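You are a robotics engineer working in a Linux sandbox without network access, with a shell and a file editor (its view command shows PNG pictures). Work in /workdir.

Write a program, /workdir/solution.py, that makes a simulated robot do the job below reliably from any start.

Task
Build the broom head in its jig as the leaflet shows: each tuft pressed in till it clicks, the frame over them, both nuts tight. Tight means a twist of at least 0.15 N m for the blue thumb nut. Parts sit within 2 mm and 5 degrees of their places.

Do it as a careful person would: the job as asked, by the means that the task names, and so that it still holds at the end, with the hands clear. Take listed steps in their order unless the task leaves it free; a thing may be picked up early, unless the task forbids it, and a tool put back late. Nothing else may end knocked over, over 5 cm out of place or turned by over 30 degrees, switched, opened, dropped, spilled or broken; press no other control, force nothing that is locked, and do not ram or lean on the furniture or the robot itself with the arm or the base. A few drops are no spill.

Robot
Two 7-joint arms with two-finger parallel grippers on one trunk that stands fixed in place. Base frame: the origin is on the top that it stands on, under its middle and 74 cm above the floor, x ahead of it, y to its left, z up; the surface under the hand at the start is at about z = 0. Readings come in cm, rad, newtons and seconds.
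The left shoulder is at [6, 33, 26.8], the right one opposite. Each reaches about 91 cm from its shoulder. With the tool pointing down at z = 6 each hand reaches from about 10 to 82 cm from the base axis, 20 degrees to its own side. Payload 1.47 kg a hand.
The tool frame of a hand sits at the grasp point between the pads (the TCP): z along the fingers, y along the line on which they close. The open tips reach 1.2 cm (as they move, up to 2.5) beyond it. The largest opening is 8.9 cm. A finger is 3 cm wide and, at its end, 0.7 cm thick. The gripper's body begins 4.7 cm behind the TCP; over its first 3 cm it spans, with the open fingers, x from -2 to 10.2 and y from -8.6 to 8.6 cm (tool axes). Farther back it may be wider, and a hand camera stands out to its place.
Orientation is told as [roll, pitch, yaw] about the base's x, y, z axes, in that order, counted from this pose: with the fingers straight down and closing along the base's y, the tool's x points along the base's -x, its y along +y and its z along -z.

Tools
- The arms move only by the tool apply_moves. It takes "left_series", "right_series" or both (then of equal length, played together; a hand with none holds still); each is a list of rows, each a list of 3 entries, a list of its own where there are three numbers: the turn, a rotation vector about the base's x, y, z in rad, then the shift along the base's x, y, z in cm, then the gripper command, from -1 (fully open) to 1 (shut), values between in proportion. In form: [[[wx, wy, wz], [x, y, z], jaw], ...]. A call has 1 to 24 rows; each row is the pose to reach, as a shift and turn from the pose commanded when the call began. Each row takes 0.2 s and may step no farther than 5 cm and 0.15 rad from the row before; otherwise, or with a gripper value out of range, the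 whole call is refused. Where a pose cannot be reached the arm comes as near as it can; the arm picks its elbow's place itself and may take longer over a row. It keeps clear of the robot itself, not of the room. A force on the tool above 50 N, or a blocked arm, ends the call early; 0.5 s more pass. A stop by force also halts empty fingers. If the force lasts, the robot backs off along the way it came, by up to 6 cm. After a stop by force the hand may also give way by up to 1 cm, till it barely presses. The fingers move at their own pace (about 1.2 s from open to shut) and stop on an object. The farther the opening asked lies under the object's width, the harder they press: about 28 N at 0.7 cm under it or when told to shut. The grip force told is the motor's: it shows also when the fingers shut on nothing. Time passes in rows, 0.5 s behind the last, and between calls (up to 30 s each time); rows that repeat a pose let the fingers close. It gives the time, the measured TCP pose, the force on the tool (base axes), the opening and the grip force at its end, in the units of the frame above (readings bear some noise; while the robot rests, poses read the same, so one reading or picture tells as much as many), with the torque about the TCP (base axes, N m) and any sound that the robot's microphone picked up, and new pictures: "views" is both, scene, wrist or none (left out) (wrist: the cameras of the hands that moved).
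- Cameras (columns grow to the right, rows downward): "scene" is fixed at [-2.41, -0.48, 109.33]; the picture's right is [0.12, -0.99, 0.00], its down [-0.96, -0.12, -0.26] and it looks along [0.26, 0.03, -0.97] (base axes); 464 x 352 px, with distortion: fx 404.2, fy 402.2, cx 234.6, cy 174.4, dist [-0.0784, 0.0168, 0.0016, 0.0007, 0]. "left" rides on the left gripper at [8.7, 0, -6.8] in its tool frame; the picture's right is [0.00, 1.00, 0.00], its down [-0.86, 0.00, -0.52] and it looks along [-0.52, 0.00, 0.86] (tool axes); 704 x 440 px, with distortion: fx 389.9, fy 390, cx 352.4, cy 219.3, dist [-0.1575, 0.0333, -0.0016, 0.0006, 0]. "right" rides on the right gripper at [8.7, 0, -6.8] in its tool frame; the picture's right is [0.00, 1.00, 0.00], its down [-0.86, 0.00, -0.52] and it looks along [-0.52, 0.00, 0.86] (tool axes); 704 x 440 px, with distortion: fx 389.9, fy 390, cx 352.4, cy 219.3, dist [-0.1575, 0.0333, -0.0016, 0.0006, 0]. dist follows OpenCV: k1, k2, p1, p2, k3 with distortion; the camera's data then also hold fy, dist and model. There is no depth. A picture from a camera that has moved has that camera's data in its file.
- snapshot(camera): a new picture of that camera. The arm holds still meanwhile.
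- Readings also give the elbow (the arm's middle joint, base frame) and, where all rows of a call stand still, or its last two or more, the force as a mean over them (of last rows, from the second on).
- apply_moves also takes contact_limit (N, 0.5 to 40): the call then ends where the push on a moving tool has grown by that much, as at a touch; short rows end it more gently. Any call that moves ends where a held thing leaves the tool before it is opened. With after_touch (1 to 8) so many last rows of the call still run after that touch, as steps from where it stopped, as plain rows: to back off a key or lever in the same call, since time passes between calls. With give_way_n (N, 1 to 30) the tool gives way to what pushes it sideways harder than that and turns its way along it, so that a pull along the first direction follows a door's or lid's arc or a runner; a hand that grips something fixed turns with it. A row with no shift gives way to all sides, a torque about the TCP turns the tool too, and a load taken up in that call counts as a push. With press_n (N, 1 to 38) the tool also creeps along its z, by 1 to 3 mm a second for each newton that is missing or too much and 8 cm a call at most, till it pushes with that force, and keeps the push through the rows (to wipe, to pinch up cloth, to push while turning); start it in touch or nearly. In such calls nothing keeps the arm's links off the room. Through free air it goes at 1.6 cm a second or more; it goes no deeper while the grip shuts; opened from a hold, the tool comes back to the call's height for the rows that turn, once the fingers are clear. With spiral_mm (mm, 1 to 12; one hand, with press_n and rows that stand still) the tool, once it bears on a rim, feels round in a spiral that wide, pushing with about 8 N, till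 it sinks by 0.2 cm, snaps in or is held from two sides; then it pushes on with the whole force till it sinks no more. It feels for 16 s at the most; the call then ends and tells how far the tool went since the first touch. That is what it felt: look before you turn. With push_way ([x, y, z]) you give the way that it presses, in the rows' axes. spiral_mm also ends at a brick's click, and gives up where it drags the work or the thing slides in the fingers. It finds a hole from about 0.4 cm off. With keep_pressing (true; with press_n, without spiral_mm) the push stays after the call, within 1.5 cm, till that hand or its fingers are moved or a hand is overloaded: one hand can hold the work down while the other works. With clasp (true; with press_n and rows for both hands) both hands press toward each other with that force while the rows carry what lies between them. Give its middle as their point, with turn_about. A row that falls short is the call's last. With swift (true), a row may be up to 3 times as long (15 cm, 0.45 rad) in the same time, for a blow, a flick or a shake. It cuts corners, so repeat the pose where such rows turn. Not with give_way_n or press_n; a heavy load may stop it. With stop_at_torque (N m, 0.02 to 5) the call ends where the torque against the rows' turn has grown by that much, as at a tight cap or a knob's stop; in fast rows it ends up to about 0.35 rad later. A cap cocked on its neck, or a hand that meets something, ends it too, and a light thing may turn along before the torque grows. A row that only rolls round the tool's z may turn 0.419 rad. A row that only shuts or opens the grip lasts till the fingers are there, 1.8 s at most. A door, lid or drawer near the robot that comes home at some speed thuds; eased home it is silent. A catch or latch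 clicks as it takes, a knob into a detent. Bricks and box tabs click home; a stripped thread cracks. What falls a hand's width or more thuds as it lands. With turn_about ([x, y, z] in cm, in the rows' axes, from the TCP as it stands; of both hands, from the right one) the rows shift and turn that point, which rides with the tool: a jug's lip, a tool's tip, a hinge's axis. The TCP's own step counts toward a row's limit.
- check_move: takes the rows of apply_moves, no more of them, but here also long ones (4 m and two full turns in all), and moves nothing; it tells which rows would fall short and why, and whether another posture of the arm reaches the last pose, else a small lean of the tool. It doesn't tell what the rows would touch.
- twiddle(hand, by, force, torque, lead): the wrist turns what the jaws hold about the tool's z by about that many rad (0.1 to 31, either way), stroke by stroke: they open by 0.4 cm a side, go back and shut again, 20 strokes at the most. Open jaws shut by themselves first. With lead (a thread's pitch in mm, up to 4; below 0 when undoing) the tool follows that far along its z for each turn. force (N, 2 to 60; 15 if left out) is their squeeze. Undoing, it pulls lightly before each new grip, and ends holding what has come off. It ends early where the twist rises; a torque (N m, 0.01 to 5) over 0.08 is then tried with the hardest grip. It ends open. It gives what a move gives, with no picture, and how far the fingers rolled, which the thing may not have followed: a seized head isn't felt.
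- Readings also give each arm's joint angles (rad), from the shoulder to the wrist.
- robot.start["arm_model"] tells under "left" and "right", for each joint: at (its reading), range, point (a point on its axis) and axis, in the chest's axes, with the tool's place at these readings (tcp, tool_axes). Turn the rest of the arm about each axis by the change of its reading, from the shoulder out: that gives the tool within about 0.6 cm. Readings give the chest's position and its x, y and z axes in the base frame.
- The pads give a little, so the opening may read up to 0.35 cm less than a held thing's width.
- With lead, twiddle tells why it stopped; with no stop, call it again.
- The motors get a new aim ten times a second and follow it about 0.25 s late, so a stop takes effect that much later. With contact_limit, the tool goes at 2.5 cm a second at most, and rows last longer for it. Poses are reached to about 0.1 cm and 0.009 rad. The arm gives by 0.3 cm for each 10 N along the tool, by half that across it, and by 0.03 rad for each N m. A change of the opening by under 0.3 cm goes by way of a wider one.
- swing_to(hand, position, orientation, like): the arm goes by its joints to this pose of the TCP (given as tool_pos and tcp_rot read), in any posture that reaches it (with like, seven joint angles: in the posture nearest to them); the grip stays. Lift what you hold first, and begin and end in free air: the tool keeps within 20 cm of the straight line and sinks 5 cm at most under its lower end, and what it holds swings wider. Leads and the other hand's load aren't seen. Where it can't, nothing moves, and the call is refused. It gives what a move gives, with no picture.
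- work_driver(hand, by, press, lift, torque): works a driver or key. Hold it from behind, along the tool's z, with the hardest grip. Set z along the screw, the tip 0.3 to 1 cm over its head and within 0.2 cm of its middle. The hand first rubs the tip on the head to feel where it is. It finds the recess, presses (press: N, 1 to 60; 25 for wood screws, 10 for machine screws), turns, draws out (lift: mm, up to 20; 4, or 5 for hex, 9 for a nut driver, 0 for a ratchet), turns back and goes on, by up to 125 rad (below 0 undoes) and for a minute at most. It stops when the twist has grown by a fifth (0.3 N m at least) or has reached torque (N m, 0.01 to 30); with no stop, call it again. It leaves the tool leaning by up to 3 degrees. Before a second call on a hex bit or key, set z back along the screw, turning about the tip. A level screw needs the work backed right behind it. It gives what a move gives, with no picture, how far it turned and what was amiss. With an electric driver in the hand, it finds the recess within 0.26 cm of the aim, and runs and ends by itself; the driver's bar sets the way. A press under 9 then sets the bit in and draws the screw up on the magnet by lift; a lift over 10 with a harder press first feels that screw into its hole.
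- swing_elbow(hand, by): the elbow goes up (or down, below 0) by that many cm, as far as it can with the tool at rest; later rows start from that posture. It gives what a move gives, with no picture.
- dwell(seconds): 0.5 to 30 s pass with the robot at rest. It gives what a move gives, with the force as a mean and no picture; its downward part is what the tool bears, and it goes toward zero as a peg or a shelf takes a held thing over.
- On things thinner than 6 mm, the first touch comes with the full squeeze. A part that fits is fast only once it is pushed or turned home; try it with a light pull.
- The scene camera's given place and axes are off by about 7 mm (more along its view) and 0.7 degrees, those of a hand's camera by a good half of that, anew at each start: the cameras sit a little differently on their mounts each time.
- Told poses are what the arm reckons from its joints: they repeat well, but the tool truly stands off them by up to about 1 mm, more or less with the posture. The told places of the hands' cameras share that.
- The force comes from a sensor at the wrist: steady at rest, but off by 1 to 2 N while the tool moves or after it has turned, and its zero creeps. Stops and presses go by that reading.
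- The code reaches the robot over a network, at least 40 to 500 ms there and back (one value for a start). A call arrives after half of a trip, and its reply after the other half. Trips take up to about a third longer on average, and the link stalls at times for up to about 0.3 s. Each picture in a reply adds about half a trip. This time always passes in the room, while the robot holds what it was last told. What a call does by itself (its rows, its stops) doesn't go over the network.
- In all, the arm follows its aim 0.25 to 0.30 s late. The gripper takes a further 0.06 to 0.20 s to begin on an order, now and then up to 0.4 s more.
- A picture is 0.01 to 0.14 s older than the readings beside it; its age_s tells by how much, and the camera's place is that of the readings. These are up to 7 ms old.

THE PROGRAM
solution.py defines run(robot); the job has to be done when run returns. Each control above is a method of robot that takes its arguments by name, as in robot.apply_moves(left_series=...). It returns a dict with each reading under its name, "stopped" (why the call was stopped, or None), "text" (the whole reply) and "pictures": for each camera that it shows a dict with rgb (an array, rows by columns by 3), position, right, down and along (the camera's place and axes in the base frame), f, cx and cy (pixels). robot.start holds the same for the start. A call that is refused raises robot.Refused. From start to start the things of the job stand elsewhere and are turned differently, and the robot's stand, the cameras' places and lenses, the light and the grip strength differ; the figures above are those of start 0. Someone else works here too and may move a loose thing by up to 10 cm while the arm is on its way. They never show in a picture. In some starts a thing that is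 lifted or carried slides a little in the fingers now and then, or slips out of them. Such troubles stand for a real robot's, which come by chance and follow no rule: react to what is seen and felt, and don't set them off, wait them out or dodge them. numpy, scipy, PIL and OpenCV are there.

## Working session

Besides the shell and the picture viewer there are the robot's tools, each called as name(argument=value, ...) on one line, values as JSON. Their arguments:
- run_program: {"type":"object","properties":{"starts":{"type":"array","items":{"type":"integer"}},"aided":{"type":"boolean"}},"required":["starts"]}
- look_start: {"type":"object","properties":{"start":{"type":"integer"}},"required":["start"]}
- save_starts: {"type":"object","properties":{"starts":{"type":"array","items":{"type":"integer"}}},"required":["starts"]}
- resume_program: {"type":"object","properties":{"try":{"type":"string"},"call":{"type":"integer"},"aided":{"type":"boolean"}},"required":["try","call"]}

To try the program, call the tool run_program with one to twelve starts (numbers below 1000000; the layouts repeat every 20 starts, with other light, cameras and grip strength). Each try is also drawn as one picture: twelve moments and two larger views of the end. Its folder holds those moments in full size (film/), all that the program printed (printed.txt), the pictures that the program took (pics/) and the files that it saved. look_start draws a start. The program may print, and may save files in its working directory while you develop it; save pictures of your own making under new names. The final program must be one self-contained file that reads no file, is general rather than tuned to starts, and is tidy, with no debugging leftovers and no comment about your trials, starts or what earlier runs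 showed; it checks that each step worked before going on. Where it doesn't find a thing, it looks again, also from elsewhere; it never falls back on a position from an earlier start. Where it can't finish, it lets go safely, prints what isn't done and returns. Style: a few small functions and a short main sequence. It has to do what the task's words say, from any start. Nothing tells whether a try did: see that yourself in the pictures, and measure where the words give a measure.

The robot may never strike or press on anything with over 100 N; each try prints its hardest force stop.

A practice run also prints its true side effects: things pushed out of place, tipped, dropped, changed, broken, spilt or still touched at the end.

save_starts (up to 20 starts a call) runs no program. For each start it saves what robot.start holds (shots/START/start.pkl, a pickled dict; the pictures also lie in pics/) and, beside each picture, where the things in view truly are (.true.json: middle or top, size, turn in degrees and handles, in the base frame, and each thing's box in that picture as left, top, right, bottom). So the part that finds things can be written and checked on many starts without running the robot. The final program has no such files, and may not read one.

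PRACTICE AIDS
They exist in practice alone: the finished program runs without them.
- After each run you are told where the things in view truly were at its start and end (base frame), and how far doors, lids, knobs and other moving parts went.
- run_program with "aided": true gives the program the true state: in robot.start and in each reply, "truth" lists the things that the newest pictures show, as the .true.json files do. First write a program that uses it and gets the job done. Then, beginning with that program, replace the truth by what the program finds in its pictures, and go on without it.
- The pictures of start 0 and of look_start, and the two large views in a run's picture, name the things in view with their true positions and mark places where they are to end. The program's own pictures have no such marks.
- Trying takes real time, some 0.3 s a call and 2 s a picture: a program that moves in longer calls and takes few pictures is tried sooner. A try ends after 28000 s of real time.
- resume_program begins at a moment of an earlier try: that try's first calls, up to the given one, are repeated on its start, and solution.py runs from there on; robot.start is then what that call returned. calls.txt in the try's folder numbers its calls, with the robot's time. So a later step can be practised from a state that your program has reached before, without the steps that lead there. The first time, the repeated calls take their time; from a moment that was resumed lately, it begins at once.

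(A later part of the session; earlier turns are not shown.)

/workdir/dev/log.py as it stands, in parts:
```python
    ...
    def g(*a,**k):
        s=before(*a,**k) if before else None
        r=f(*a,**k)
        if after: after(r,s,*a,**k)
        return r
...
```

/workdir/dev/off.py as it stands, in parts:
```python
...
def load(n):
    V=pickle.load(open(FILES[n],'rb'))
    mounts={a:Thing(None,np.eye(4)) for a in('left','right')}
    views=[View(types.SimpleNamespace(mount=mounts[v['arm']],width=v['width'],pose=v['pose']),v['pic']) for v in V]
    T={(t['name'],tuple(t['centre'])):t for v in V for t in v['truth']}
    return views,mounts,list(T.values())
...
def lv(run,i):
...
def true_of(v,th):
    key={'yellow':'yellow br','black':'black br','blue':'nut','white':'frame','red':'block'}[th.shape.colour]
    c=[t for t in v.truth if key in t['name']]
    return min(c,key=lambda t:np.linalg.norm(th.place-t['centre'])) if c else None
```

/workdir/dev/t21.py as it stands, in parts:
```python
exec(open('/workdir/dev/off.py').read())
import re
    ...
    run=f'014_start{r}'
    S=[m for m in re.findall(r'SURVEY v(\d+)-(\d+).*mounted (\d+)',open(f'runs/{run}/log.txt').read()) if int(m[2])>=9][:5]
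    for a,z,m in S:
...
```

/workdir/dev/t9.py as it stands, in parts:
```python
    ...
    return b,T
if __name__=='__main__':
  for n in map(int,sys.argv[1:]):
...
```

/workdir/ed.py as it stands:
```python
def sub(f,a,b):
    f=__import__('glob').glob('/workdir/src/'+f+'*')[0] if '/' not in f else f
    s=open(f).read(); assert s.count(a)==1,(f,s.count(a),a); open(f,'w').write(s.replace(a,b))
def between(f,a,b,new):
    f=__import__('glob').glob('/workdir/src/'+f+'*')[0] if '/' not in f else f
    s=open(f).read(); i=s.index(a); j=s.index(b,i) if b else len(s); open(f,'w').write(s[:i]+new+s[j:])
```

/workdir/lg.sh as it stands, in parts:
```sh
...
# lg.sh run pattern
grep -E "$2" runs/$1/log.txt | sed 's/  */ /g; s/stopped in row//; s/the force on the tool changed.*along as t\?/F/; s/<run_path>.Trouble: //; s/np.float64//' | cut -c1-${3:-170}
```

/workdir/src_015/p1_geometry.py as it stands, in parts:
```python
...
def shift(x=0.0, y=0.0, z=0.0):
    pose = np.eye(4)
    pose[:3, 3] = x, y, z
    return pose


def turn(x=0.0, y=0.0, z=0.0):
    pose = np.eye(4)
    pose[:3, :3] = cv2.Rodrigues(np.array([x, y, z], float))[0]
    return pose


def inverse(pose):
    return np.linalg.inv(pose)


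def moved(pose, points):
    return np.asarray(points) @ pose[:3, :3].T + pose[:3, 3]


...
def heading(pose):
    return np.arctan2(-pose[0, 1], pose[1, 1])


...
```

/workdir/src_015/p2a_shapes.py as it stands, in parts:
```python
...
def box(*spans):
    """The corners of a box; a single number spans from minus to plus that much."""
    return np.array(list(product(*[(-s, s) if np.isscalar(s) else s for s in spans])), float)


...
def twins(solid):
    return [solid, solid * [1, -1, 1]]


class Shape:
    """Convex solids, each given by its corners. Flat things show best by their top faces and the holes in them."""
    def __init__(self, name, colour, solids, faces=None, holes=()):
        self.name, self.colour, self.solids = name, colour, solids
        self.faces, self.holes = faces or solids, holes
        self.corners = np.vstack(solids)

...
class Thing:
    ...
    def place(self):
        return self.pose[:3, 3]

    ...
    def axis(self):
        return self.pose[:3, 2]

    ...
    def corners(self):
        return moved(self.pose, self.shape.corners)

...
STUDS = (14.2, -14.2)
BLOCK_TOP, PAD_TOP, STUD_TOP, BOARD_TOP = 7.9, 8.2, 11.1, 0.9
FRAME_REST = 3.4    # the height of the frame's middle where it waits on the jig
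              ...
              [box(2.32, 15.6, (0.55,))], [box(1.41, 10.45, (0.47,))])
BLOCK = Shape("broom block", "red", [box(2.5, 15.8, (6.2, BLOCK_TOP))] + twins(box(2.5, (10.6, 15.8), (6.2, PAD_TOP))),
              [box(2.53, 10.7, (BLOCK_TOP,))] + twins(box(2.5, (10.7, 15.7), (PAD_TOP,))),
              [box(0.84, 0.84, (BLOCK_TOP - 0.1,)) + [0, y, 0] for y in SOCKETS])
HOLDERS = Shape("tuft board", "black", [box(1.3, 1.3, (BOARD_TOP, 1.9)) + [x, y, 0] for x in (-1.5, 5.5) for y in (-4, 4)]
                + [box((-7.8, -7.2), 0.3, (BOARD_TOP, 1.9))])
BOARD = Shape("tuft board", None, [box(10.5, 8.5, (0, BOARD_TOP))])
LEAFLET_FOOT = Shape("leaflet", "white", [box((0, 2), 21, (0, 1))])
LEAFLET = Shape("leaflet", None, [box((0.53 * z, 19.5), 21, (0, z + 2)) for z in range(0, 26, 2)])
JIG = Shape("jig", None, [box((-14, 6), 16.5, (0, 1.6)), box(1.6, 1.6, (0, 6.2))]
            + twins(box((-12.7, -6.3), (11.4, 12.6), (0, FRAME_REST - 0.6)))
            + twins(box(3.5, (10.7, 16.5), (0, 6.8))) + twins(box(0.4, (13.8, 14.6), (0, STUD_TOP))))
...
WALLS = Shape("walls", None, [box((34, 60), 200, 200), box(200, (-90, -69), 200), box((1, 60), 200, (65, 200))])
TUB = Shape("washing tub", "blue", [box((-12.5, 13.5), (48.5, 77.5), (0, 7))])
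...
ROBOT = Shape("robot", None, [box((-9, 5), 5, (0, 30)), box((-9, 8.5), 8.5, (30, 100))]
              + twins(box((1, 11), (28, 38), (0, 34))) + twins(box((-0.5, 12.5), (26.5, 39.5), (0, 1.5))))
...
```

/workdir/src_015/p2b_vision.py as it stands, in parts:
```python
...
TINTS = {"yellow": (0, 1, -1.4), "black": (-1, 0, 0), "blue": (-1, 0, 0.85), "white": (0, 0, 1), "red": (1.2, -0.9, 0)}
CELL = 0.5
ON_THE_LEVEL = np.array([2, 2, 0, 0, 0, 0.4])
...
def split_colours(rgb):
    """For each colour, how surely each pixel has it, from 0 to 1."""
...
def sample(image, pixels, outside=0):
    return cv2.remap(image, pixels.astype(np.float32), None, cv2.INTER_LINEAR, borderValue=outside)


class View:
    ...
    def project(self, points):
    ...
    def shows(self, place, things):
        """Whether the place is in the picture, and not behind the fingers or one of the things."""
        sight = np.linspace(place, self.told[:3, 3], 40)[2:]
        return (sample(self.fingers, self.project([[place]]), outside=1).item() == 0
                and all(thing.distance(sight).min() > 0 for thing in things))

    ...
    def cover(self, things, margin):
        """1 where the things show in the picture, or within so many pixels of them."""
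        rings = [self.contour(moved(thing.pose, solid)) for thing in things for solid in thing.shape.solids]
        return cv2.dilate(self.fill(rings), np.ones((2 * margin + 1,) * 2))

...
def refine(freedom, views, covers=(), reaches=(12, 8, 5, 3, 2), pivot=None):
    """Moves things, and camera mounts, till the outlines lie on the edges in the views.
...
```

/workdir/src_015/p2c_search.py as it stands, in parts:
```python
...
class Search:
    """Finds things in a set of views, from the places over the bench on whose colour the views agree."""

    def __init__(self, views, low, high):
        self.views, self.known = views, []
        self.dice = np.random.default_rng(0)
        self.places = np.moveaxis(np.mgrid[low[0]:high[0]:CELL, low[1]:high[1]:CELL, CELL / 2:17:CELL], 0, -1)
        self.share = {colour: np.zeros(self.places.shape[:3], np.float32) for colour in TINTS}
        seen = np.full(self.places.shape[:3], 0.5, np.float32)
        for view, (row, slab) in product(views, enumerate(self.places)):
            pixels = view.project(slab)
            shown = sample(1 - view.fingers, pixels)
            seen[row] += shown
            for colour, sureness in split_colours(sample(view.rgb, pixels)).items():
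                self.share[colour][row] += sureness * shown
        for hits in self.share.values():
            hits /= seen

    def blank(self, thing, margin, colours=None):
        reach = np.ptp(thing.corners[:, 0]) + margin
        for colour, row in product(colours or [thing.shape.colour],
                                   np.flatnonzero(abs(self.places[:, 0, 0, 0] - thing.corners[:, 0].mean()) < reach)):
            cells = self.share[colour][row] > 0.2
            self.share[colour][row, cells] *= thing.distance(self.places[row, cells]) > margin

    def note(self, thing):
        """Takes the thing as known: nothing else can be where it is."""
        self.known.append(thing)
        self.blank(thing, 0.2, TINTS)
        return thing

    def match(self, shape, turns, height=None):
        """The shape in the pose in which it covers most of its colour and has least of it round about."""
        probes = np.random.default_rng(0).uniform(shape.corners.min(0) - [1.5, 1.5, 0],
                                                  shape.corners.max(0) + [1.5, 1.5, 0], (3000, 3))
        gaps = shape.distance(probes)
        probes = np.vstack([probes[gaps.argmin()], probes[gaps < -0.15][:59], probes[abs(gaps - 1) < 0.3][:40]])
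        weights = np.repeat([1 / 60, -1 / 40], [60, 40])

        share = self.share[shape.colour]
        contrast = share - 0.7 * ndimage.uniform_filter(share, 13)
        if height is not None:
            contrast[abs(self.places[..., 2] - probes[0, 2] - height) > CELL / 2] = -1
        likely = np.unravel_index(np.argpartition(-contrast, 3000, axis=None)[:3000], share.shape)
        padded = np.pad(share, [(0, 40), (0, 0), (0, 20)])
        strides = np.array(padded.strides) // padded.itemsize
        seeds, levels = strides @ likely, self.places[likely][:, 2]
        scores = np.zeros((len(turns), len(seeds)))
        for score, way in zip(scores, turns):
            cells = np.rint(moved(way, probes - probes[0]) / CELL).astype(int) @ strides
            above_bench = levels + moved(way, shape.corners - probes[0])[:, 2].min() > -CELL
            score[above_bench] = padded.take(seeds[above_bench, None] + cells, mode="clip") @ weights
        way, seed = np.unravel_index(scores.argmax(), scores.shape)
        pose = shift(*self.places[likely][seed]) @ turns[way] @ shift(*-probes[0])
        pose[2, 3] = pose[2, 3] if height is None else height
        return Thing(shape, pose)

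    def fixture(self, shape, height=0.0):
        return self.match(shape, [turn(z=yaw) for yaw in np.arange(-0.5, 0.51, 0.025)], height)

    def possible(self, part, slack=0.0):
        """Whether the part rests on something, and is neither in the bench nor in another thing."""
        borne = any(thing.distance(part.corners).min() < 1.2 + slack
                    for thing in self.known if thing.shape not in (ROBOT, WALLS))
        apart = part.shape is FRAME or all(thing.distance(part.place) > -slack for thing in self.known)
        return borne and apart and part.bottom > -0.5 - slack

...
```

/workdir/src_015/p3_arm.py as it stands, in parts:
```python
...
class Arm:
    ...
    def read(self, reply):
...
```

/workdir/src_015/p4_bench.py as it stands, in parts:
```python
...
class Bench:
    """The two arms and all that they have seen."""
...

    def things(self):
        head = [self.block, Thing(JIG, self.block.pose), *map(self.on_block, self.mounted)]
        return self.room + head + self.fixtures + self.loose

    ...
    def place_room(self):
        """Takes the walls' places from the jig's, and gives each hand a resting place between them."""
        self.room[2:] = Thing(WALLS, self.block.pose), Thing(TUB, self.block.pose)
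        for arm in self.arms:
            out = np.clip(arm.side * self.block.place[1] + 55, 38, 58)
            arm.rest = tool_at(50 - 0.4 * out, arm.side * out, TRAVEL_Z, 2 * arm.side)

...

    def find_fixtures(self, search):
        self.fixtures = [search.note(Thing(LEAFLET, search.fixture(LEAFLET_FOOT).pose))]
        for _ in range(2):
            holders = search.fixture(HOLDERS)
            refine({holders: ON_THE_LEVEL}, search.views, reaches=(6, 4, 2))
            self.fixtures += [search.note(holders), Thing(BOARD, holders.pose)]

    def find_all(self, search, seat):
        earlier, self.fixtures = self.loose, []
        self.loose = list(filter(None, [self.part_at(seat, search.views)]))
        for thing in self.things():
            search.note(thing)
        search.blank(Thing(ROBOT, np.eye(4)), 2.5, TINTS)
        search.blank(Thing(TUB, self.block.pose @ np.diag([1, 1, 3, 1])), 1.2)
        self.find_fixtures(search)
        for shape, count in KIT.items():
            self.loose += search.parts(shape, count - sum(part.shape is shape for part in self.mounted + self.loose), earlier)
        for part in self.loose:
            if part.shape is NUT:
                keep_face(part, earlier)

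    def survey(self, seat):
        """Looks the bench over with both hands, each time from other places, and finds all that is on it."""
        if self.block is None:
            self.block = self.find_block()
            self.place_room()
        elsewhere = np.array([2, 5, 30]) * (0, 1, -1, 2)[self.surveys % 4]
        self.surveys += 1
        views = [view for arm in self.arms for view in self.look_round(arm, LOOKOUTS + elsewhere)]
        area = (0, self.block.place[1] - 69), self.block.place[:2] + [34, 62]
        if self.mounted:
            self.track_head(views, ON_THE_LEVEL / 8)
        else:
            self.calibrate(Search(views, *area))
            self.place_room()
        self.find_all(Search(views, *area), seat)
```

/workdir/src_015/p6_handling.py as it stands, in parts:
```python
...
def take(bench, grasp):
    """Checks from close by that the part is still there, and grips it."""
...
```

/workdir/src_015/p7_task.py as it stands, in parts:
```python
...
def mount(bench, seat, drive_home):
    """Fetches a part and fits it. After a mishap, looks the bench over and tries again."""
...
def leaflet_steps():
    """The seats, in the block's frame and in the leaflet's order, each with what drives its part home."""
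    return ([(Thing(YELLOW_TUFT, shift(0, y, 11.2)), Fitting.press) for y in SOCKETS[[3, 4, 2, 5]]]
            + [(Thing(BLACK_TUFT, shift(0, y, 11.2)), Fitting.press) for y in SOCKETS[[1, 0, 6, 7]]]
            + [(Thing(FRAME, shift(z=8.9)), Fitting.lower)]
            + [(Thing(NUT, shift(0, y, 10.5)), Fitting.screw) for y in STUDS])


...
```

View /workdir/v/a.png

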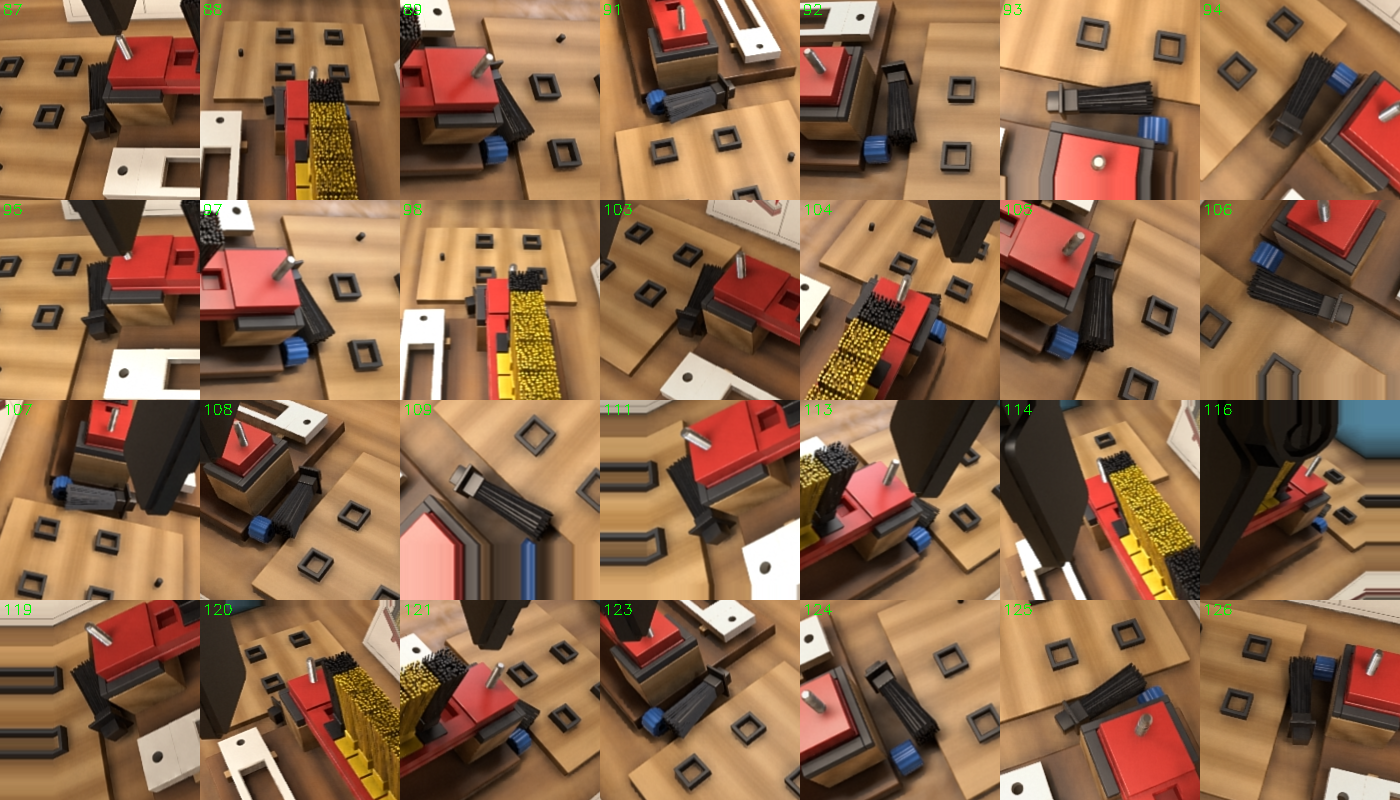

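```bash
cd /workdir && f() { sed 's/  */ /g; s/the force on the tool//; s/the commanded pose.*one//; s/<run_path>.Trouble: //' | cut -c1-135; }; echo 63; awk '$1>=618 && $1<=720' runs/015_start63/log.txt | grep -E "yellow|TROUBLE|taken" | f | head -8; echo 73;  awk '$1>=1195 && $1<=1290' runs/015_start73/log.txt | grep -E "black|TROUBLE|taken" | f | head -8; echo 73 nuts; awk '/MOUNT 9/,0' runs/015_start73/log.txt | grep -E "nut|TROUBLE|taken|set_down|->|at_seat" | f | head -34; echo 66; grep -B2 -A8 "fingers missed" runs/015_start66/log.txt | f
```

```text
63
 618 963 * yellow tuft [ 43.97 -48.82 1.12] err [-0.03 -0.02 -0.08] tilt 90/91 dyaw -0
 618 963 take right yellow tuft [ 43.97 -48.82 1.12] tilt 91 tool 30 effort 6.2 room 1.8
 623 988 TROUBLE v113 [0.0] it is no longer where it was ['mount', 'fetch', 'take']
 694 1078 * yellow tuft [ 35.32 -50.89 1.11] err [-0.08 0.01 -0.09] tilt 90/92 dyaw 0
 694 1078 take right yellow tuft [ 35.32 -50.89 1.11] tilt 92 tool 30 effort 6.4 room 1.8
 705 1112 taken v130 [0.71] w 2.48 err [-0.07 -0.04 -0.1 ] tilt 90/92 dyaw -41
 708 1120 TROUBLE v130 [0.71] the right hand was stopped in row 7 (right hand): the held thing left the tool;  ['mount', 'fetch', 'set_
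73
1195 1867 * black tuft [ 50.77 -39.14 0.97] err [ 0.07 -0.04 -0.23] tilt 90/91 dyaw 0
1195 1867 take right black tuft [ 50.77 -39.14 0.97] tilt 91 tool 30 effort 6.8 room 1.8
1200 1890 TROUBLE v201 [0.13] it is no longer where it was ['mount', 'fetch', 'take']
1267 1973 * black tuft [ 50.92 -47.01 0.98] err [ 0.02 -0.11 -0.22] tilt 90/91 dyaw 0
1267 1973 take right black tuft [ 50.92 -47.01 0.98] tilt 91 tool 30 effort 7.7 room 1.8
1278 2004 taken v217 [0.75] w 2.47 err [-0.06 -0.04 -0.11] tilt 90/91 dyaw -38
73 nuts
1522 2363 MOUNT 9 thumb nut [ 0. 14.2 10.5]
1522 2363 take right thumb nut [ 35.04 -36.93 1.9 ] tilt 0 tool 0 effort 3.7 room 1.8
1533 2384 taken v261 [0.83] w 2.47 err [-0.05 -0.03 -0.02] tilt 0/0 dyaw 39
1685 2619 at_seat [ 0.08 0.03 -0.06] 0.84 err [-0.07 0.05 -0.06] tilt 0/0 dyaw -31
1685 2619 -> True err [-0.15 0.02 0. ] tilt 0/0 dyaw -18 tw [0.0, 0.0]
1685 2619 MOUNT 10 thumb nut [ 0. -14.2 10.5]
1685 2619 take left thumb nut [41.38 10.09 1.16] tilt 86 tool 0 effort 10.0 room 1.8
1698 2645 taken v268 [0.63] w 2.39 err [-0.04 0.1 0. ] tilt 90/87 dyaw 0
1698 2645 set_down [47.4 19.35 1.47]
1701 2654 TROUBLE v268 [0.63] the left hand did not get there. ['mount', 'fetch', 'set_down', 'bring', 'travel']
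1701 2654 set_down [47.4 19.35 1.47]
1704 2660 set_down [47.4 19.35 1.26]
1782 2758 * thumb nut [46.88 19.48 1.11] err [-0.02 0.08 -0.09] tilt 90/90 dyaw 1
1782 2758 take left thumb nut [46.88 19.48 1.11] tilt 90 tool 0 effort 3.6 room 1.8
1795 2785 taken v286 [0.62] w 2.39 err [-0.17 0.08 -0.13] tilt 90/90 dyaw -0
1795 2785 set_down [47.4 19.4 1.47]
1869 2882 * thumb nut [47.74 19.96 1. ] err [-0.06 0.16 0. ] tilt 0/0 dyaw 38
1869 2882 take left thumb nut [47.74 19.96 1. ] tilt 0 tool 0 effort 2.5 room 1.8
1882 2907 taken v303 [0.83] w 2.55 err [-0.06 0.05 0. ] tilt 0/0 dyaw 38
2026 3128 at_seat [ 0.11 -0.08 -0.06] 0.67 err [-0.02 0.09 -0.06] tilt 0/0 dyaw -22
2026 3128 -> True err [-0.13 0.17 0. ] tilt 0/0 dyaw -20 tw [0.0, -0.02]
66
 800 1224 * thumb nut [34.96 31.02 1.43] err [-0.04 0.02 -0.07] tilt 28/28 dyaw 14
 800 1224 take right thumb nut [ 47.45 -33.78 1. ] tilt 0 tool 0 effort 2.2 room 1.8
 811 1249 TROUBLE v129 [0.69] the fingers missed it ['mount', 'fetch', 'take']
 878 1334 head 0.88 [-0.02 -0.06] -0.09 err [-0.02 0.02 -
 878 1334 SURVEY v130-144 block [34.48 10.12] err [-0.02 0.02 -6.7 ] tilt 0/0 dyaw -0 loose 2 mounted 9
 878 1334 * thumb nut [ 52.87 -38.15 1. ] err [-0.03 0.15 0. ] tilt 0/0 dyaw 20
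 878 1334 * thumb nut [34.97 31.04 1.45] err [-0.03 0.04 -0.05] tilt 28/27 dyaw 11
 878 1334 take right thumb nut [ 52.87 -38.15 1. ] tilt 0 tool 0 effort 2.6 room 1.8
 889 1359 taken v145 [0.87] w 2.59 err [0.01 0.23 0. ] tilt 0/0 dyaw 19
 896 1370 hold v146 0.43 0.55 1 d [-0.27 -0.06 0.09] [0. 0.2 0. ] err [-0.08 -0.05 -0.11] tilt 0/0 dyaw 20
 896 1370 head 0.8 [0.02 0. ] -0.04 err [-0.01 0.02 -
```

```bash
cd /workdir && python3 - <<'E'
from ed import *
sub('p2a','''LEAFLET = Shape("leaflet", None, [box((0.53 * z, 19.5), 21, (0, z + 2)) for z in range(0, 26, 2)])''',
'''LEAFLET = Shape("leaflet", "white", [box((0.53 * z, 19.5), 21.3, (0, z + 2.5)) for z in range(0, 26, 2)],
                [np.vstack([box((0,), 21, (0.1,)), box((14,), 21, (26.4,))])])''')
sub('p4','''        self.fixtures = [search.note(Thing(LEAFLET, search.fixture(LEAFLET_FOOT).pose))]
''','''        foot = search.fixture(LEAFLET_FOOT).pose     # the front edge of the leaflet's stand, or its back edge
        leaflets = [Thing(LEAFLET, foot @ shift(x, y)) for x in (-0.5, -16.5) for y in (0, 3, -3)]
        fits = [refine({leaflet: ON_THE_LEVEL}, search.views, reaches=(24, 16, 10, 6, 4)) for leaflet in leaflets]
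        self.fixtures = [search.note(leaflets[np.argmax(fits)])]
''')
E
cat > dev/t22.py <<'E'
exec(open('/workdir/dev/off.py').read())
import re,json
def surveys():
    out=[]
    for r in sorted(glob.glob('/workdir/runs/01[4-9]_*/log.txt')):
        run=r.split('/')[-2]; txt=open(r).read()
        for a,z,m in re.findall(r'SURVEY v(\d+)-(\d+).*mounted (\d+)',txt):
            if glob.glob(f'/workdir/runs/{run}/v{int(z)+1:03d}.pkl'): out.append((run,int(a),int(z),int(m)))
    return out
def replay(run,a,z,m,find=True):
    class R: start=pickle.load(open(f'/workdir/shots/{int(run.split("start")[1])%20}/start.pkl','rb'))
    b=Bench(R); V=[lv(run,i) for i in range(a+(a==1),z+1)]
    S=sorted(glob.glob(f'/workdir/runs/{run}/state*.pkl')); M=pickle.load(open(S[0],'rb'))['mounts']
    for v in V: v.mount.pose=M[v.d['arm']=='right']
    n=lv(run,z+1); b.block=n.block; b.mounted=[Thing(globals()[k],p) for k,p in n.d['mounted']][:m]; b.place_room()
    T=list({(t['name'],tuple(np.round(t['centre']))):t for v in V for t in v.truth}.values())
    b.search=Search(V,(0,b.block.place[1]-69),b.block.place[:2]+[34,62]); b.seat=leaflet_steps()[m][0]
    if find: b.find_all(b.search,b.seat)
    return b,V,T
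KEY={'yellow':'yellow br','black':'black br','blue':'nut','white':'frame'}
def report(b,T):
    out=[]
    for t in T:
        if 'leaflet' in t['name']:
            e=inverse(shift(*t['centre'][:2])@turn(z=np.radians(t['yaw']+90))@shift(-9.65))@b.fixtures[0].pose
            if abs(e[:2,3]).max()>.4: out.append('LEAF %.1f %.1f %.1f'%(e[0,3],e[1,3],np.degrees(heading(e))))
        elif 'board' in t['name']:
            d=min(np.linalg.norm((f.place-t['centre'])[:2]) for f in b.fixtures if f.shape is BOARD)
            if d>.5: out.append('BOARD %.1f'%d)
        elif any(k in t['name'] for k in KEY.values()) and t['centre'][2]<8:
            P=[p for p in b.loose if KEY[p.shape.colour] in t['name']]
            p=min(P,key=lambda p:np.linalg.norm(p.place-t['centre']),default=None)
            d=99 if p is None else np.linalg.norm(p.place-t['centre']); dt=0 if p is None else abs(np.degrees(np.arccos(np.clip(p.axis[2],-1,1)))-t['tilt'])
            if d>.45 or (dt>10 and 'nut' not in t['name']): out.append(f"{t['name'][:6]} {t['centre']} t{t['tilt']} d{d:.1f} dt{dt:.0f}")
    return out
if __name__=='__main__':
    k=int(sys.argv[1]); S=[s for s in surveys() if s[3]<9 or '015' in s[0]]
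    if len(sys.argv)>2: S=[s for s in S if f'{s[0][-2:]}:{s[1]}' in sys.argv[2:]]
    print(len(S))
    for s in S[k::2]:
        t0=time.time(); b,V,T=replay(*s); o=report(b,T)
        print(f'{s[0][-2:]}:{s[1]}','missing',11-s[3]-len(b.loose),'%.0fs'%(time.time()-t0),*o,flush=True)
E
export OMP_NUM_THREADS=1 OPENBLAS_NUM_THREADS=1; (python3 dev/t22.py 0 > /tmp/r0.txt 2>&1 &  python3 dev/t22.py 1 > /tmp/r1.txt 2>&1; wait); cat /tmp/r[01].txt | grep -vE "missing 0 [0-9]+s$"
```

```text
Still running in the background as job /tmp/bash_jobs.1000/0691a398139b (pid 6129).
```

```bash
cat /tmp/r[01].txt | grep -vE "missing 0 [0-9]+s$" | head -60 | cut -c1-170
```

```text
134
40:45 missing 1 30s blue t [43.6, 22.9, 1.2] t90 d41.2 dt90
53:126 missing 0 10s LEAF 0.2 -1.1 -0.0
57:53 missing 0 10s LEAF 0.3 -11.1 0.6
60:44 missing 1 12s blue t [43.6, 22.9, 1.2] t90 d41.3 dt90
60:87 missing 1 12s black  [38.9, 24.4, 2.0] t88 d99.0 dt0
60:119 missing 1 23s blue t [43.6, 22.9, 1.2] t90 d41.3 dt90
60:150 missing 1 12s black  [38.9, 24.4, 2.0] t88 d99.0 dt0
73:53 missing 0 27s BOARD 7.2
134
54:70 missing 1 35s black  [29.8, 33.1, 2.5] t79 d13.3 dt79
60:68 missing 1 18s black  [38.9, 24.4, 2.0] t88 d9.0 dt88
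60:103 missing 1 21s black  [38.9, 24.4, 2.0] t88 d99.0 dt0
60:135 missing 1 17s black  [38.9, 24.4, 2.0] t88 d99.0 dt0
60:166 missing 1 21s black  [38.9, 24.4, 2.0] t88 d99.0 dt0
63:131 missing 0 11s yellow [23.5, -61.4, 1.2] t90 d0.5 dt6
64:59 missing 0 12s BOARD 7.9
73:33 missing 0 32s BOARD 7.4
73:69 missing 0 27s BOARD 7.3
73:104 missing 0 27s BOARD 7.4
```

```bash
cd /workdir && cat > dev/t23.py <<'E'
__name__='x'
exec(open('/workdir/dev/t22.py').read())
f=Search.fit
def fit(self,g,l,rounds):
    p,q=f(self,g,l,rounds)
    if g.shape.colour in sys.argv[2] and (rounds>1 or q>.3): print(' ',g.shape.colour,g.place.round(1),'%.1f'%g.axis[2],'->',p.place.round(1),'%.1f'%p.axis[2],'%.2f'%q,'views',sum(v.shows(g.place,self.known) for v in self.views),'poss',self.possible(g,1),self.possible(p))
    return p,q
Search.fit=fit
for s in surveys():
    if f'{s[0][-2:]}:{s[1]}' in sys.argv[1].split(','):
        print(s); b,V,T=replay(*s); print(report(b,T))
E
export OMP_NUM_THREADS=1; python3 dev/t23.py 60:87,60:103,54:70 black > /tmp/a.txt & python3 dev/t23.py 40:45,60:44,60:119 blue; wait; cat /tmp/a.txt
```

```text
('014_start40', 45, 60, 3)
  blue [ 50.6 -17.6   1.4] 1.0 -> [ 50.6 -17.7   1. ] 1.0 0.78 views 11 poss True True
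  blue [49.1 51.4  4.9] 1.0 -> [50.5 52.5  3.7] 0.5 0.10 views 3 poss True True
  blue [45.6 51.4  4.4] 1.0 -> [43.  52.8  6.6] 0.8 0.23 views 4 poss True True
  blue [49.6 51.4  7.4] 1.0 -> [51.1 55.1  7.5] 0.4 0.25 views 3 poss True True
  blue [46.1 51.4  6.9] 1.0 -> [46.6 52.9  6.3] 0.9 0.16 views 3 poss True True
  blue [42.6 51.4  4.4] 1.0 -> [43.5 53.3  1.9] 0.8 0.16 views 4 poss True True
  blue [39.1 51.4  4.9] 1.0 -> [39.7 53.7  2. ] 0.8 0.00 views 5 poss True False
  blue [36.1 51.4  5.4] 1.0 -> [36.  48.4  6.4] 0.1 0.15 views 4 poss True True
['blue t [43.6, 22.9, 1.2] t90 d41.2 dt90']
('015_start60', 44, 59, 3)
  blue [ 50.6 -17.6   1.4] 1.0 -> [ 50.7 -17.7   1. ] 1.0 0.78 views 11 poss True True
  blue [49.1 51.4  5.9] 1.0 -> [49.6 53.7  1.7] 0.7 0.00 views 3 poss True False
  blue [45.6 51.4  5.4] 1.0 -> [44.5 53.7  1.8] 0.6 0.00 views 2 poss True False
  blue [50.1 51.4  8.4] 1.0 -> [51.5 56.   7. ] 0.9 0.23 views 3 poss True True
  blue [47.1 50.9  8.4] 1.0 -> [42.9 53.8  5.8] 0.7 0.00 views 2 poss True False
  blue [42.1 51.4  4.9] 1.0 -> [43.4 52.5  2.2] 0.7 0.06 views 5 poss True True
  blue [38.6 51.4  4.9] 1.0 -> [39.7 53.8  1.6] 0.6 0.00 views 5 poss True False
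  blue [24.6 65.4  1.9] 1.0 -> [24.6 65.4  1.9] 1.0 0.00 views 1 poss True True
['blue t [43.6, 22.9, 1.2] t90 d41.3 dt90']
('015_start60', 119, 134, 7)
  blue [ 50.6 -17.7   1.4] 1.0 -> [ 50.7 -17.7   1. ] 1.0 0.78 views 11 poss True True
  blue [49.1 51.3  5.9] 1.0 -> [49.7 52.8  3.2] 0.1 0.20 views 3 poss True True
  blue [45.6 51.3  5.4] 1.0 -> [50.6 54.   8.1] 0.3 0.20 views 2 poss True True
  blue [50.1 51.3  8.4] 1.0 -> [50.8 54.2  7.7] 0.7 0.23 views 3 poss True True
  blue [47.1 50.8  8.4] 1.0 -> [45.1 51.5  8.1] 0.7 0.00 views 2 poss True False
  blue [42.1 51.3  5.4] 1.0 -> [45.5 54.5  8.8] 0.7 0.20 views 5 poss True True
  blue [39.1 51.3  5.4] 1.0 -> [37.1 53.5  5.9] 0.8 0.18 views 5 poss True True
  blue [36.1 51.3  5.4] 1.0 -> [31.8 53.4  2.4] 0.0 0.09 views 5 poss True True
['blue t [43.6, 22.9, 1.2] t90 d41.3 dt90']
('014_start54', 70, 84, 1)
  black [17.1 36.1  4.7] 1.0 -> [17.1 36.5  4.3] 1.0 0.75 views 6 poss True True
  black [26.6 53.6  4.7] 1.0 -> [27.  53.5  5.2] 1.0 0.66 views 5 poss True True
  black [29.6 57.6  4.7] 1.0 -> [29.8 58.   4.3] 1.0 0.54 views 3 poss True True
  black [ 1.6 63.1  9.1] 0.6 -> [ 1.6 63.1  9.1] 0.6 0.00 views 2 poss False False
  black [28.9 30.1  3.8] -0.3 -> [29.1 30.9  3.1] -0.4 0.25 views 10 poss True True
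  black [ 9.   0.2 11.3] 0.3 -> [ 9.   0.5 10.9] 0.4 0.17 views 5 poss True True
  black [ 5.8 59.3 10.9] 0.3 -> [ 5.8 59.3 10.9] 0.3 0.00 views 3 poss False False
  black [ 2.2  8.6 12.9] 1.0 -> [ 2.2  8.6 12.9] 1.0 0.00 views 2 poss False False
  black [  7.  -11.2  15.7] 0.0 -> [  7.  -11.2  15.7] 0.0 0.00 views 2 poss False False
  black [  2.9 -16.8  15. ] 0.0 -> [  2.9 -16.8  15. ] 0.0 0.00 views 2 poss False False
['black  [29.8, 33.1, 2.5] t79 d13.3 dt79']
('015_start60', 87, 102, 7)
  black [ 1.1 -8.2  8.3] 1.0 -> [ 1.1 -8.2  8.3] 1.0 0.00 views 2 poss False False
  black [ 11.9 -21.7  15.4] -0.3 -> [ 11.9 -21.7  15.4] -0.3 0.00 views 2 poss False False
  black [ 9.  -0.8 11.8] 1.0 -> [ 9.  -0.8 11.8] 1.0 0.00 views 4 poss False False
  black [  3.3 -23.4  12.3] 0.3 -> [  3.3 -23.4  12.3] 0.3 0.00 views 1 poss False False
  black [  6.7 -18.7  13.3] 0.6 -> [  6.7 -18.7  13.3] 0.6 0.00 views 1 poss False False
  black [ 2.2 57.9  6.9] 0.3 -> [ 2.2 57.9  6.9] 0.3 0.00 views 2 poss False False
  black [ 11.5 -41.6  10.8] 0.3 -> [ 11.5 -41.6  10.8] 0.3 0.00 views 1 poss False False
['black  [38.9, 24.4, 2.0] t88 d99.0 dt0']
('015_start60', 103, 118, 7)
  black [ 3.9  8.  14.3] -0.3 -> [ 3.9  8.  14.3] -0.3 0.00 views 2 poss False False
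  black [43.3  5.5  3.7] 0.0 -> [43.   6.3  5.2] -0.1 0.23 views 8 poss True True
  black [  3.9 -49.6  12.6] 0.8 -> [  3.9 -49.6  12.6] 0.8 0.00 views 1 poss False False
  black [ 1.5 22.9 12.3] 0.3 -> [ 1.5 22.9 12.3] 0.3 0.00 views 1 poss False False
  black [ 6.1 22.2 14.3] -0.3 -> [ 6.1 22.2 14.3] -0.3 0.00 views 1 poss False False
  black [ 9.3  2.2 16.2] 0.0 -> [ 9.3  2.2 16.2] 0.0 0.00 views 1 poss False False
  black [  2.2 -47.   10.1] 0.8 -> [  2.2 -47.   10.1] 0.8 0.00 views 1 poss False False
['black  [38.9, 24.4, 2.0] t88 d99.0 dt0']
```

```bash
cd /workdir && python3 - <<'E'
from ed import *
between('p2c','    def __init__(self, views','    def blank(','''    def __init__(self, views, low, high, head=()):
        self.views, self.known = views, []
        self.dice = np.random.default_rng(0)
        self.places = np.moveaxis(np.mgrid[low[0]:high[0]:CELL, low[1]:high[1]:CELL, CELL / 2:17:CELL], 0, -1)
        self.tops = np.zeros(self.places.shape[:2])     # how high a part can rest at each place
        self.share = {colour: np.zeros(self.places.shape[:3], np.float32) for colour in TINTS}
        seen = np.full(self.places.shape[:3], 0.5, np.float32)
        for view in views:
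            behind_head = view.cover(head, margin=2)
            for row, slab in enumerate(self.places):
                pixels = view.project(slab)
                shown = sample(1 - view.fingers, pixels) > sample(behind_head, pixels) * (slab[..., 2] < BLOCK_BOTTOM)
                seen[row] += shown
                for colour, sureness in split_colours(sample(view.rgb, pixels)).items():
                    self.share[colour][row] += sureness * shown
        for hits in self.share.values():
            hits /= seen

''')
sub('p2c','''        self.blank(thing, 0.2, TINTS)
''','''        self.blank(thing, 0.2, TINTS)
        if thing.shape not in (ROBOT, WALLS, TUB):
            low, high = thing.corners.min(0) - 3, thing.corners.max(0) + 3
            about = ((low < self.places[:, :, 0]) & (self.places[:, :, 0] < high))[..., :2].all(-1)
            self.tops = np.maximum(self.tops, about * thing.corners[:, 2].max())
''')
sub('p2c','''        if height is not None:
            contrast[abs(self.places[..., 2] - probes[0, 2] - height) > CELL / 2] = -1
''','''        if height is None:
            contrast[self.places[..., 2] > self.tops[..., None] + np.ptp(shape.corners[:, 2]) + 2] = -1
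        else:
            contrast[abs(self.places[..., 2] - probes[0, 2] - height) > CELL / 2] = -1
''')
sub('p2c','''        seeds, levels = strides @ likely, self.places[likely][:, 2]
''','''        seeds, levels = strides @ likely, self.places[likely][:, 2]
        highest = self.tops[likely[:2]] + 1.5 if height is None else np.inf
''')
sub('p2c','''            above_bench = levels + moved(way, shape.corners - probes[0])[:, 2].min() > -CELL
            score[above_bench] = padded.take(seeds[above_bench, None] + cells, mode="clip") @ weights
''','''            bottoms = levels + moved(way, shape.corners - probes[0])[:, 2].min()
            resting = (-2 * CELL < bottoms) & (bottoms < highest)
            score[resting] = padded.take(seeds[resting, None] + cells, mode="clip") @ weights
''')
sub('p2c','''    def possible(self''','''    def best_of(self, rivals, reaches):
        return max(rivals, key=lambda rival: refine({rival: ON_THE_LEVEL}, self.views, reaches=reaches))

    def possible(self''')
sub('p2a','BLOCK_TOP, PAD_TOP, STUD_TOP, BOARD_TOP = 7.9,','BLOCK_BOTTOM, BLOCK_TOP, PAD_TOP, STUD_TOP, BOARD_TOP = 6.2, 7.9,')
sub('p2a','''BLOCK = Shape("broom block", "red", [box(2.5, 15.8, (6.2, BLOCK_TOP))] + twins(box(2.5, (10.6, 15.8), (6.2, PAD_TOP))),''','''BLOCK = Shape("broom block", "red",
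              [box(2.5, 15.8, (BLOCK_BOTTOM, BLOCK_TOP))] + twins(box(2.5, (10.6, 15.8), (BLOCK_BOTTOM, PAD_TOP))),''')
sub('p2a','box(1.6, 1.6, (0, 6.2))','box(1.6, 1.6, (0, BLOCK_BOTTOM))')
between('p4','    def find_fixtures(','    def find_all(','''    def find_fixtures(self, search, earlier):
        """Finds the leaflet and the two tuft boards. Their colours alone leave it open which edge or holder is which."""
        foot = search.fixture(LEAFLET_FOOT).pose
        leaflets = [Thing(LEAFLET, foot @ shift(x, y)) for x in (-0.5, -16.5) for y in (0, 4, -4)]
        leaflets += [thing for thing in earlier if thing.shape is LEAFLET]
        self.fixtures = [search.note(search.best_of(leaflets, (24, 16, 10, 6, 4)))]
        for _ in range(2):
            guess = search.fixture(HOLDERS).pose
            holders = search.best_of([Thing(HOLDERS, guess @ shift(x, y)) for x in (0, 7, -7) for y in (0, 8, -8)], (8, 4, 2))
            self.fixtures += [search.note(holders), Thing(BOARD, holders.pose)]

''')
sub('p4','earlier, self.fixtures = self.loose, []','earlier, self.fixtures = self.fixtures + self.loose, []')
sub('p4','self.find_fixtures(search)','self.find_fixtures(search, earlier)')
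sub('p4','self.find_all(Search(views, *area), seat)','self.find_all(Search(views, *area, self.head()), seat)')
sub('p4','''    def things(self):
        head = [self.block, Thing(JIG, self.block.pose), *map(self.on_block, self.mounted)]
        return self.room + head + self.fixtures + self.loose''','''    def head(self):
        return [self.block, *map(self.on_block, self.mounted)]

    def things(self):
        return self.room + [Thing(JIG, self.block.pose)] + self.head() + self.fixtures + self.loose''')
sub('dev/t22.py','b.block.place[:2]+[34,62])','b.block.place[:2]+[34,62],b.head())')
E
export OMP_NUM_THREADS=1 OPENBLAS_NUM_THREADS=1; L="40:45 53:126 57:53 60:44 60:87 60:119 60:150 73:53 54:70 60:68 60:103 60:135 60:166 63:131 64:59 73:33 73:69 73:104"; (python3 dev/t22.py 0 $L > /tmp/r0.txt 2>&1 &  python3 dev/t22.py 1 $L > /tmp/r1.txt 2>&1; wait); cat /tmp/r[01].txt
```

```text
18
40:45 missing 0 16s
54:70 missing 0 29s
60:44 missing 0 13s
60:87 missing 0 46s
60:119 missing 0 40s
60:150 missing 0 47s
63:131 missing 0 31s yellow [23.5, -61.4, 1.2] t90 d3.5 dt45
73:33 missing 0 40s BOARD 7.4
73:69 missing 0 49s
18
53:126 missing 0 13s
57:53 missing 0 14s
60:68 missing 0 48s
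60:103 missing 0 43s
60:135 missing 0 47s
60:166 missing 1 46s black  [38.9, 24.4, 2.0] t88 d99.0 dt0
64:59 missing 0 19s
73:53 missing 0 36s BOARD 7.2
73:104 missing 0 36s BOARD 7.4
```

```bash
cd /workdir && cat > dev/t24.py <<'E'
__name__='x'
exec(open('/workdir/dev/t22.py').read())
def best_of(self,rivals,reaches):
    P=[r.place.copy() for r in rivals]; q=[refine({r: ON_THE_LEVEL}, self.views, reaches=reaches) for r in rivals]
    if rivals[0].shape is HOLDERS: print(*['(%.1f %.1f>%.1f %.1f %.0f: %.2f)'%(*p[:2],*r.place[:2],np.degrees(heading(r.pose)),f) for p,r,f in zip(P,rivals,q)])
    return rivals[np.argmax(q)]
Search.best_of=best_of; Search.parts=lambda *a:[]
for s in surveys():
    if f'{s[0][-2:]}:{s[1]}' in sys.argv[1].split(','):
        print(s); b,V,T=replay(*s); print([(t['centre'],t['yaw']) for t in T if 'board' in t['name']])
E
export OMP_NUM_THREADS=1; python3 dev/t23.py 63:131,60:166 yellowblack > /tmp/a.txt & python3 dev/t24.py 73:33,73:1; wait; cat /tmp/a.txt
```

```text
('015_start73', 1, 16, 0)
(34.1 -39.7>33.7 -39.5 -1: 0.60) (34.1 -31.7>33.8 -31.5 -1: 0.29) (34.1 -47.7>33.6 -47.5 -1: 0.32) (41.1 -39.7>40.7 -39.6 -1: 0.30) (41.1 -31.7>40.9 -31.6 -2: 0.15) (41.1 -47.7>40.6 -47.6 -1: 0.16) (27.1 -39.7>26.8 -39.4 -1: 0.28) (27.1 -31.7>26.8 -31.4 -1: 0.16) (27.1 -47.7>26.7 -47.5 -0: 0.17)
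(32.7 21.7>32.4 21.8 -5: 0.54) (33.5 29.7>33.1 29.7 -5: 0.32) (31.9 13.7>31.7 13.8 -5: 0.22) (39.6 21.0>39.4 21.2 -5: 0.30) (40.4 29.0>40.1 29.1 -6: 0.17) (38.8 13.0>38.8 13.2 -4: 0.17) (25.7 22.4>25.4 22.4 -5: 0.24) (26.5 30.4>26.2 30.4 -6: 0.16) (24.9 14.4>25.1 13.9 -0: 0.10)
[([33.8, -39.5, 1.0], -91.0), ([32.4, 21.7, 1.0], -95.0)]
('015_start73', 33, 48, 2)
(34.1 -40.1>33.8 -39.5 -1: 0.58) (34.1 -32.1>33.9 -31.5 -1: 0.27) (34.1 -48.1>33.6 -47.5 -1: 0.31) (41.1 -40.1>40.7 -39.6 -1: 0.27) (41.1 -32.1>40.9 -31.6 -2: 0.15) (41.1 -48.1>40.6 -47.6 -0: 0.14) (27.1 -40.1>26.8 -39.4 -1: 0.29) (27.1 -32.1>26.7 -31.6 2: 0.14) (27.1 -48.1>26.7 -47.5 -0: 0.17)
(34.2 28.6>34.2 28.9 -22: 0.14) (36.9 36.1>36.8 35.7 -21: 0.10) (31.4 21.1>31.3 21.4 -21: 0.10) (40.8 26.2>40.7 26.3 -22: 0.08) (43.5 33.7>43.5 33.3 -20: 0.07) (38.0 18.7>37.7 18.8 -21: 0.06) (27.6 31.0>27.3 31.2 -17: 0.12) (30.4 38.5>29.7 38.4 -19: 0.05) (24.9 23.5>24.8 24.0 -20: 0.09)
[([33.8, -39.5, 1.0], -91.0), ([32.4, 21.7, 1.0], -95.0)]
('015_start60', 166, 181, 7)
  black [42.7  9.   3.7] 0.0 -> [43.   9.1  5.1] -0.1 0.28 views 8 poss True True
  black [42.7 -1.   3.7] 0.0 -> [43.1 -0.4  5.3] -0.1 0.26 views 7 poss True True
  black [37.7 24.2  1.7] 0.0 -> [38.9 24.3  2.2] -0.0 0.24 views 7 poss True True
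  black [37.7 23.2  4.7] 0.0 -> [38.  23.2  4.3] 0.2 0.22 views 7 poss True True
  black [43.1  4.6  6.2] 0.0 -> [43.2  3.6  5.7] -0.0 0.23 views 7 poss True True
  black [43.  16.3  3.9] -0.3 -> [42.2 15.1  4.9] -0.2 0.20 views 6 poss True True
  black [  0.8 -50.6   5.8] 1.0 -> [ -2.4 -50.9   5.6] -0.9 0.19 views 3 poss True True
['black  [38.9, 24.4, 2.0] t88 d99.0 dt0']
('015_start63', 131, 145, 3)
  yellow [ 22.7 -58.6   2.3] 0.6 -> [ 25.2 -59.4   3.6] 0.7 0.35 views 3 poss True True
  yellow [ 23.4 -62.2   1.2] 0.6 -> [ 23.4 -62.2   1.2] 0.6 0.00 views 3 poss False False
  yellow [ 24.4 -65.1   1. ] 0.0 -> [ 22.5 -65.5   1.3] 0.0 0.20 views 2 poss True True
  yellow [37.5 -6.2 10.3] 0.3 -> [38.5 -6.7  8.7] -0.3 0.24 views 3 poss True True
  yellow [ 27.5 -59.2   5.1] 0.8 -> [ 24.1 -58.2   3.6] 0.8 0.33 views 3 poss True True
  yellow [41.7 -6.9  9.8] 1.0 -> [41.1 -7.3 11.5] 1.0 0.22 views 6 poss True True
  yellow [37.2 -6.8 13.4] -0.3 -> [36.8 -7.6 12.1] 0.1 0.13 views 5 poss True True
  black [50.5  7.4  4.7] 1.0 -> [50.6  7.6  4.3] 1.0 0.72 views 5 poss True True
  black [22.2 31.1  4.7] 1.0 -> [22.3 31.   4.3] 1.0 0.64 views 3 poss True True
  black [42.6 36.3  4.7] 1.0 -> [42.3 36.4  4.3] 1.0 0.68 views 7 poss True True
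  black [34.7 39.7  4.7] 1.0 -> [34.8 39.6  4.3] 1.0 0.56 views 6 poss True True
['yellow [23.5, -61.4, 1.2] t90 d3.5 dt45']
```

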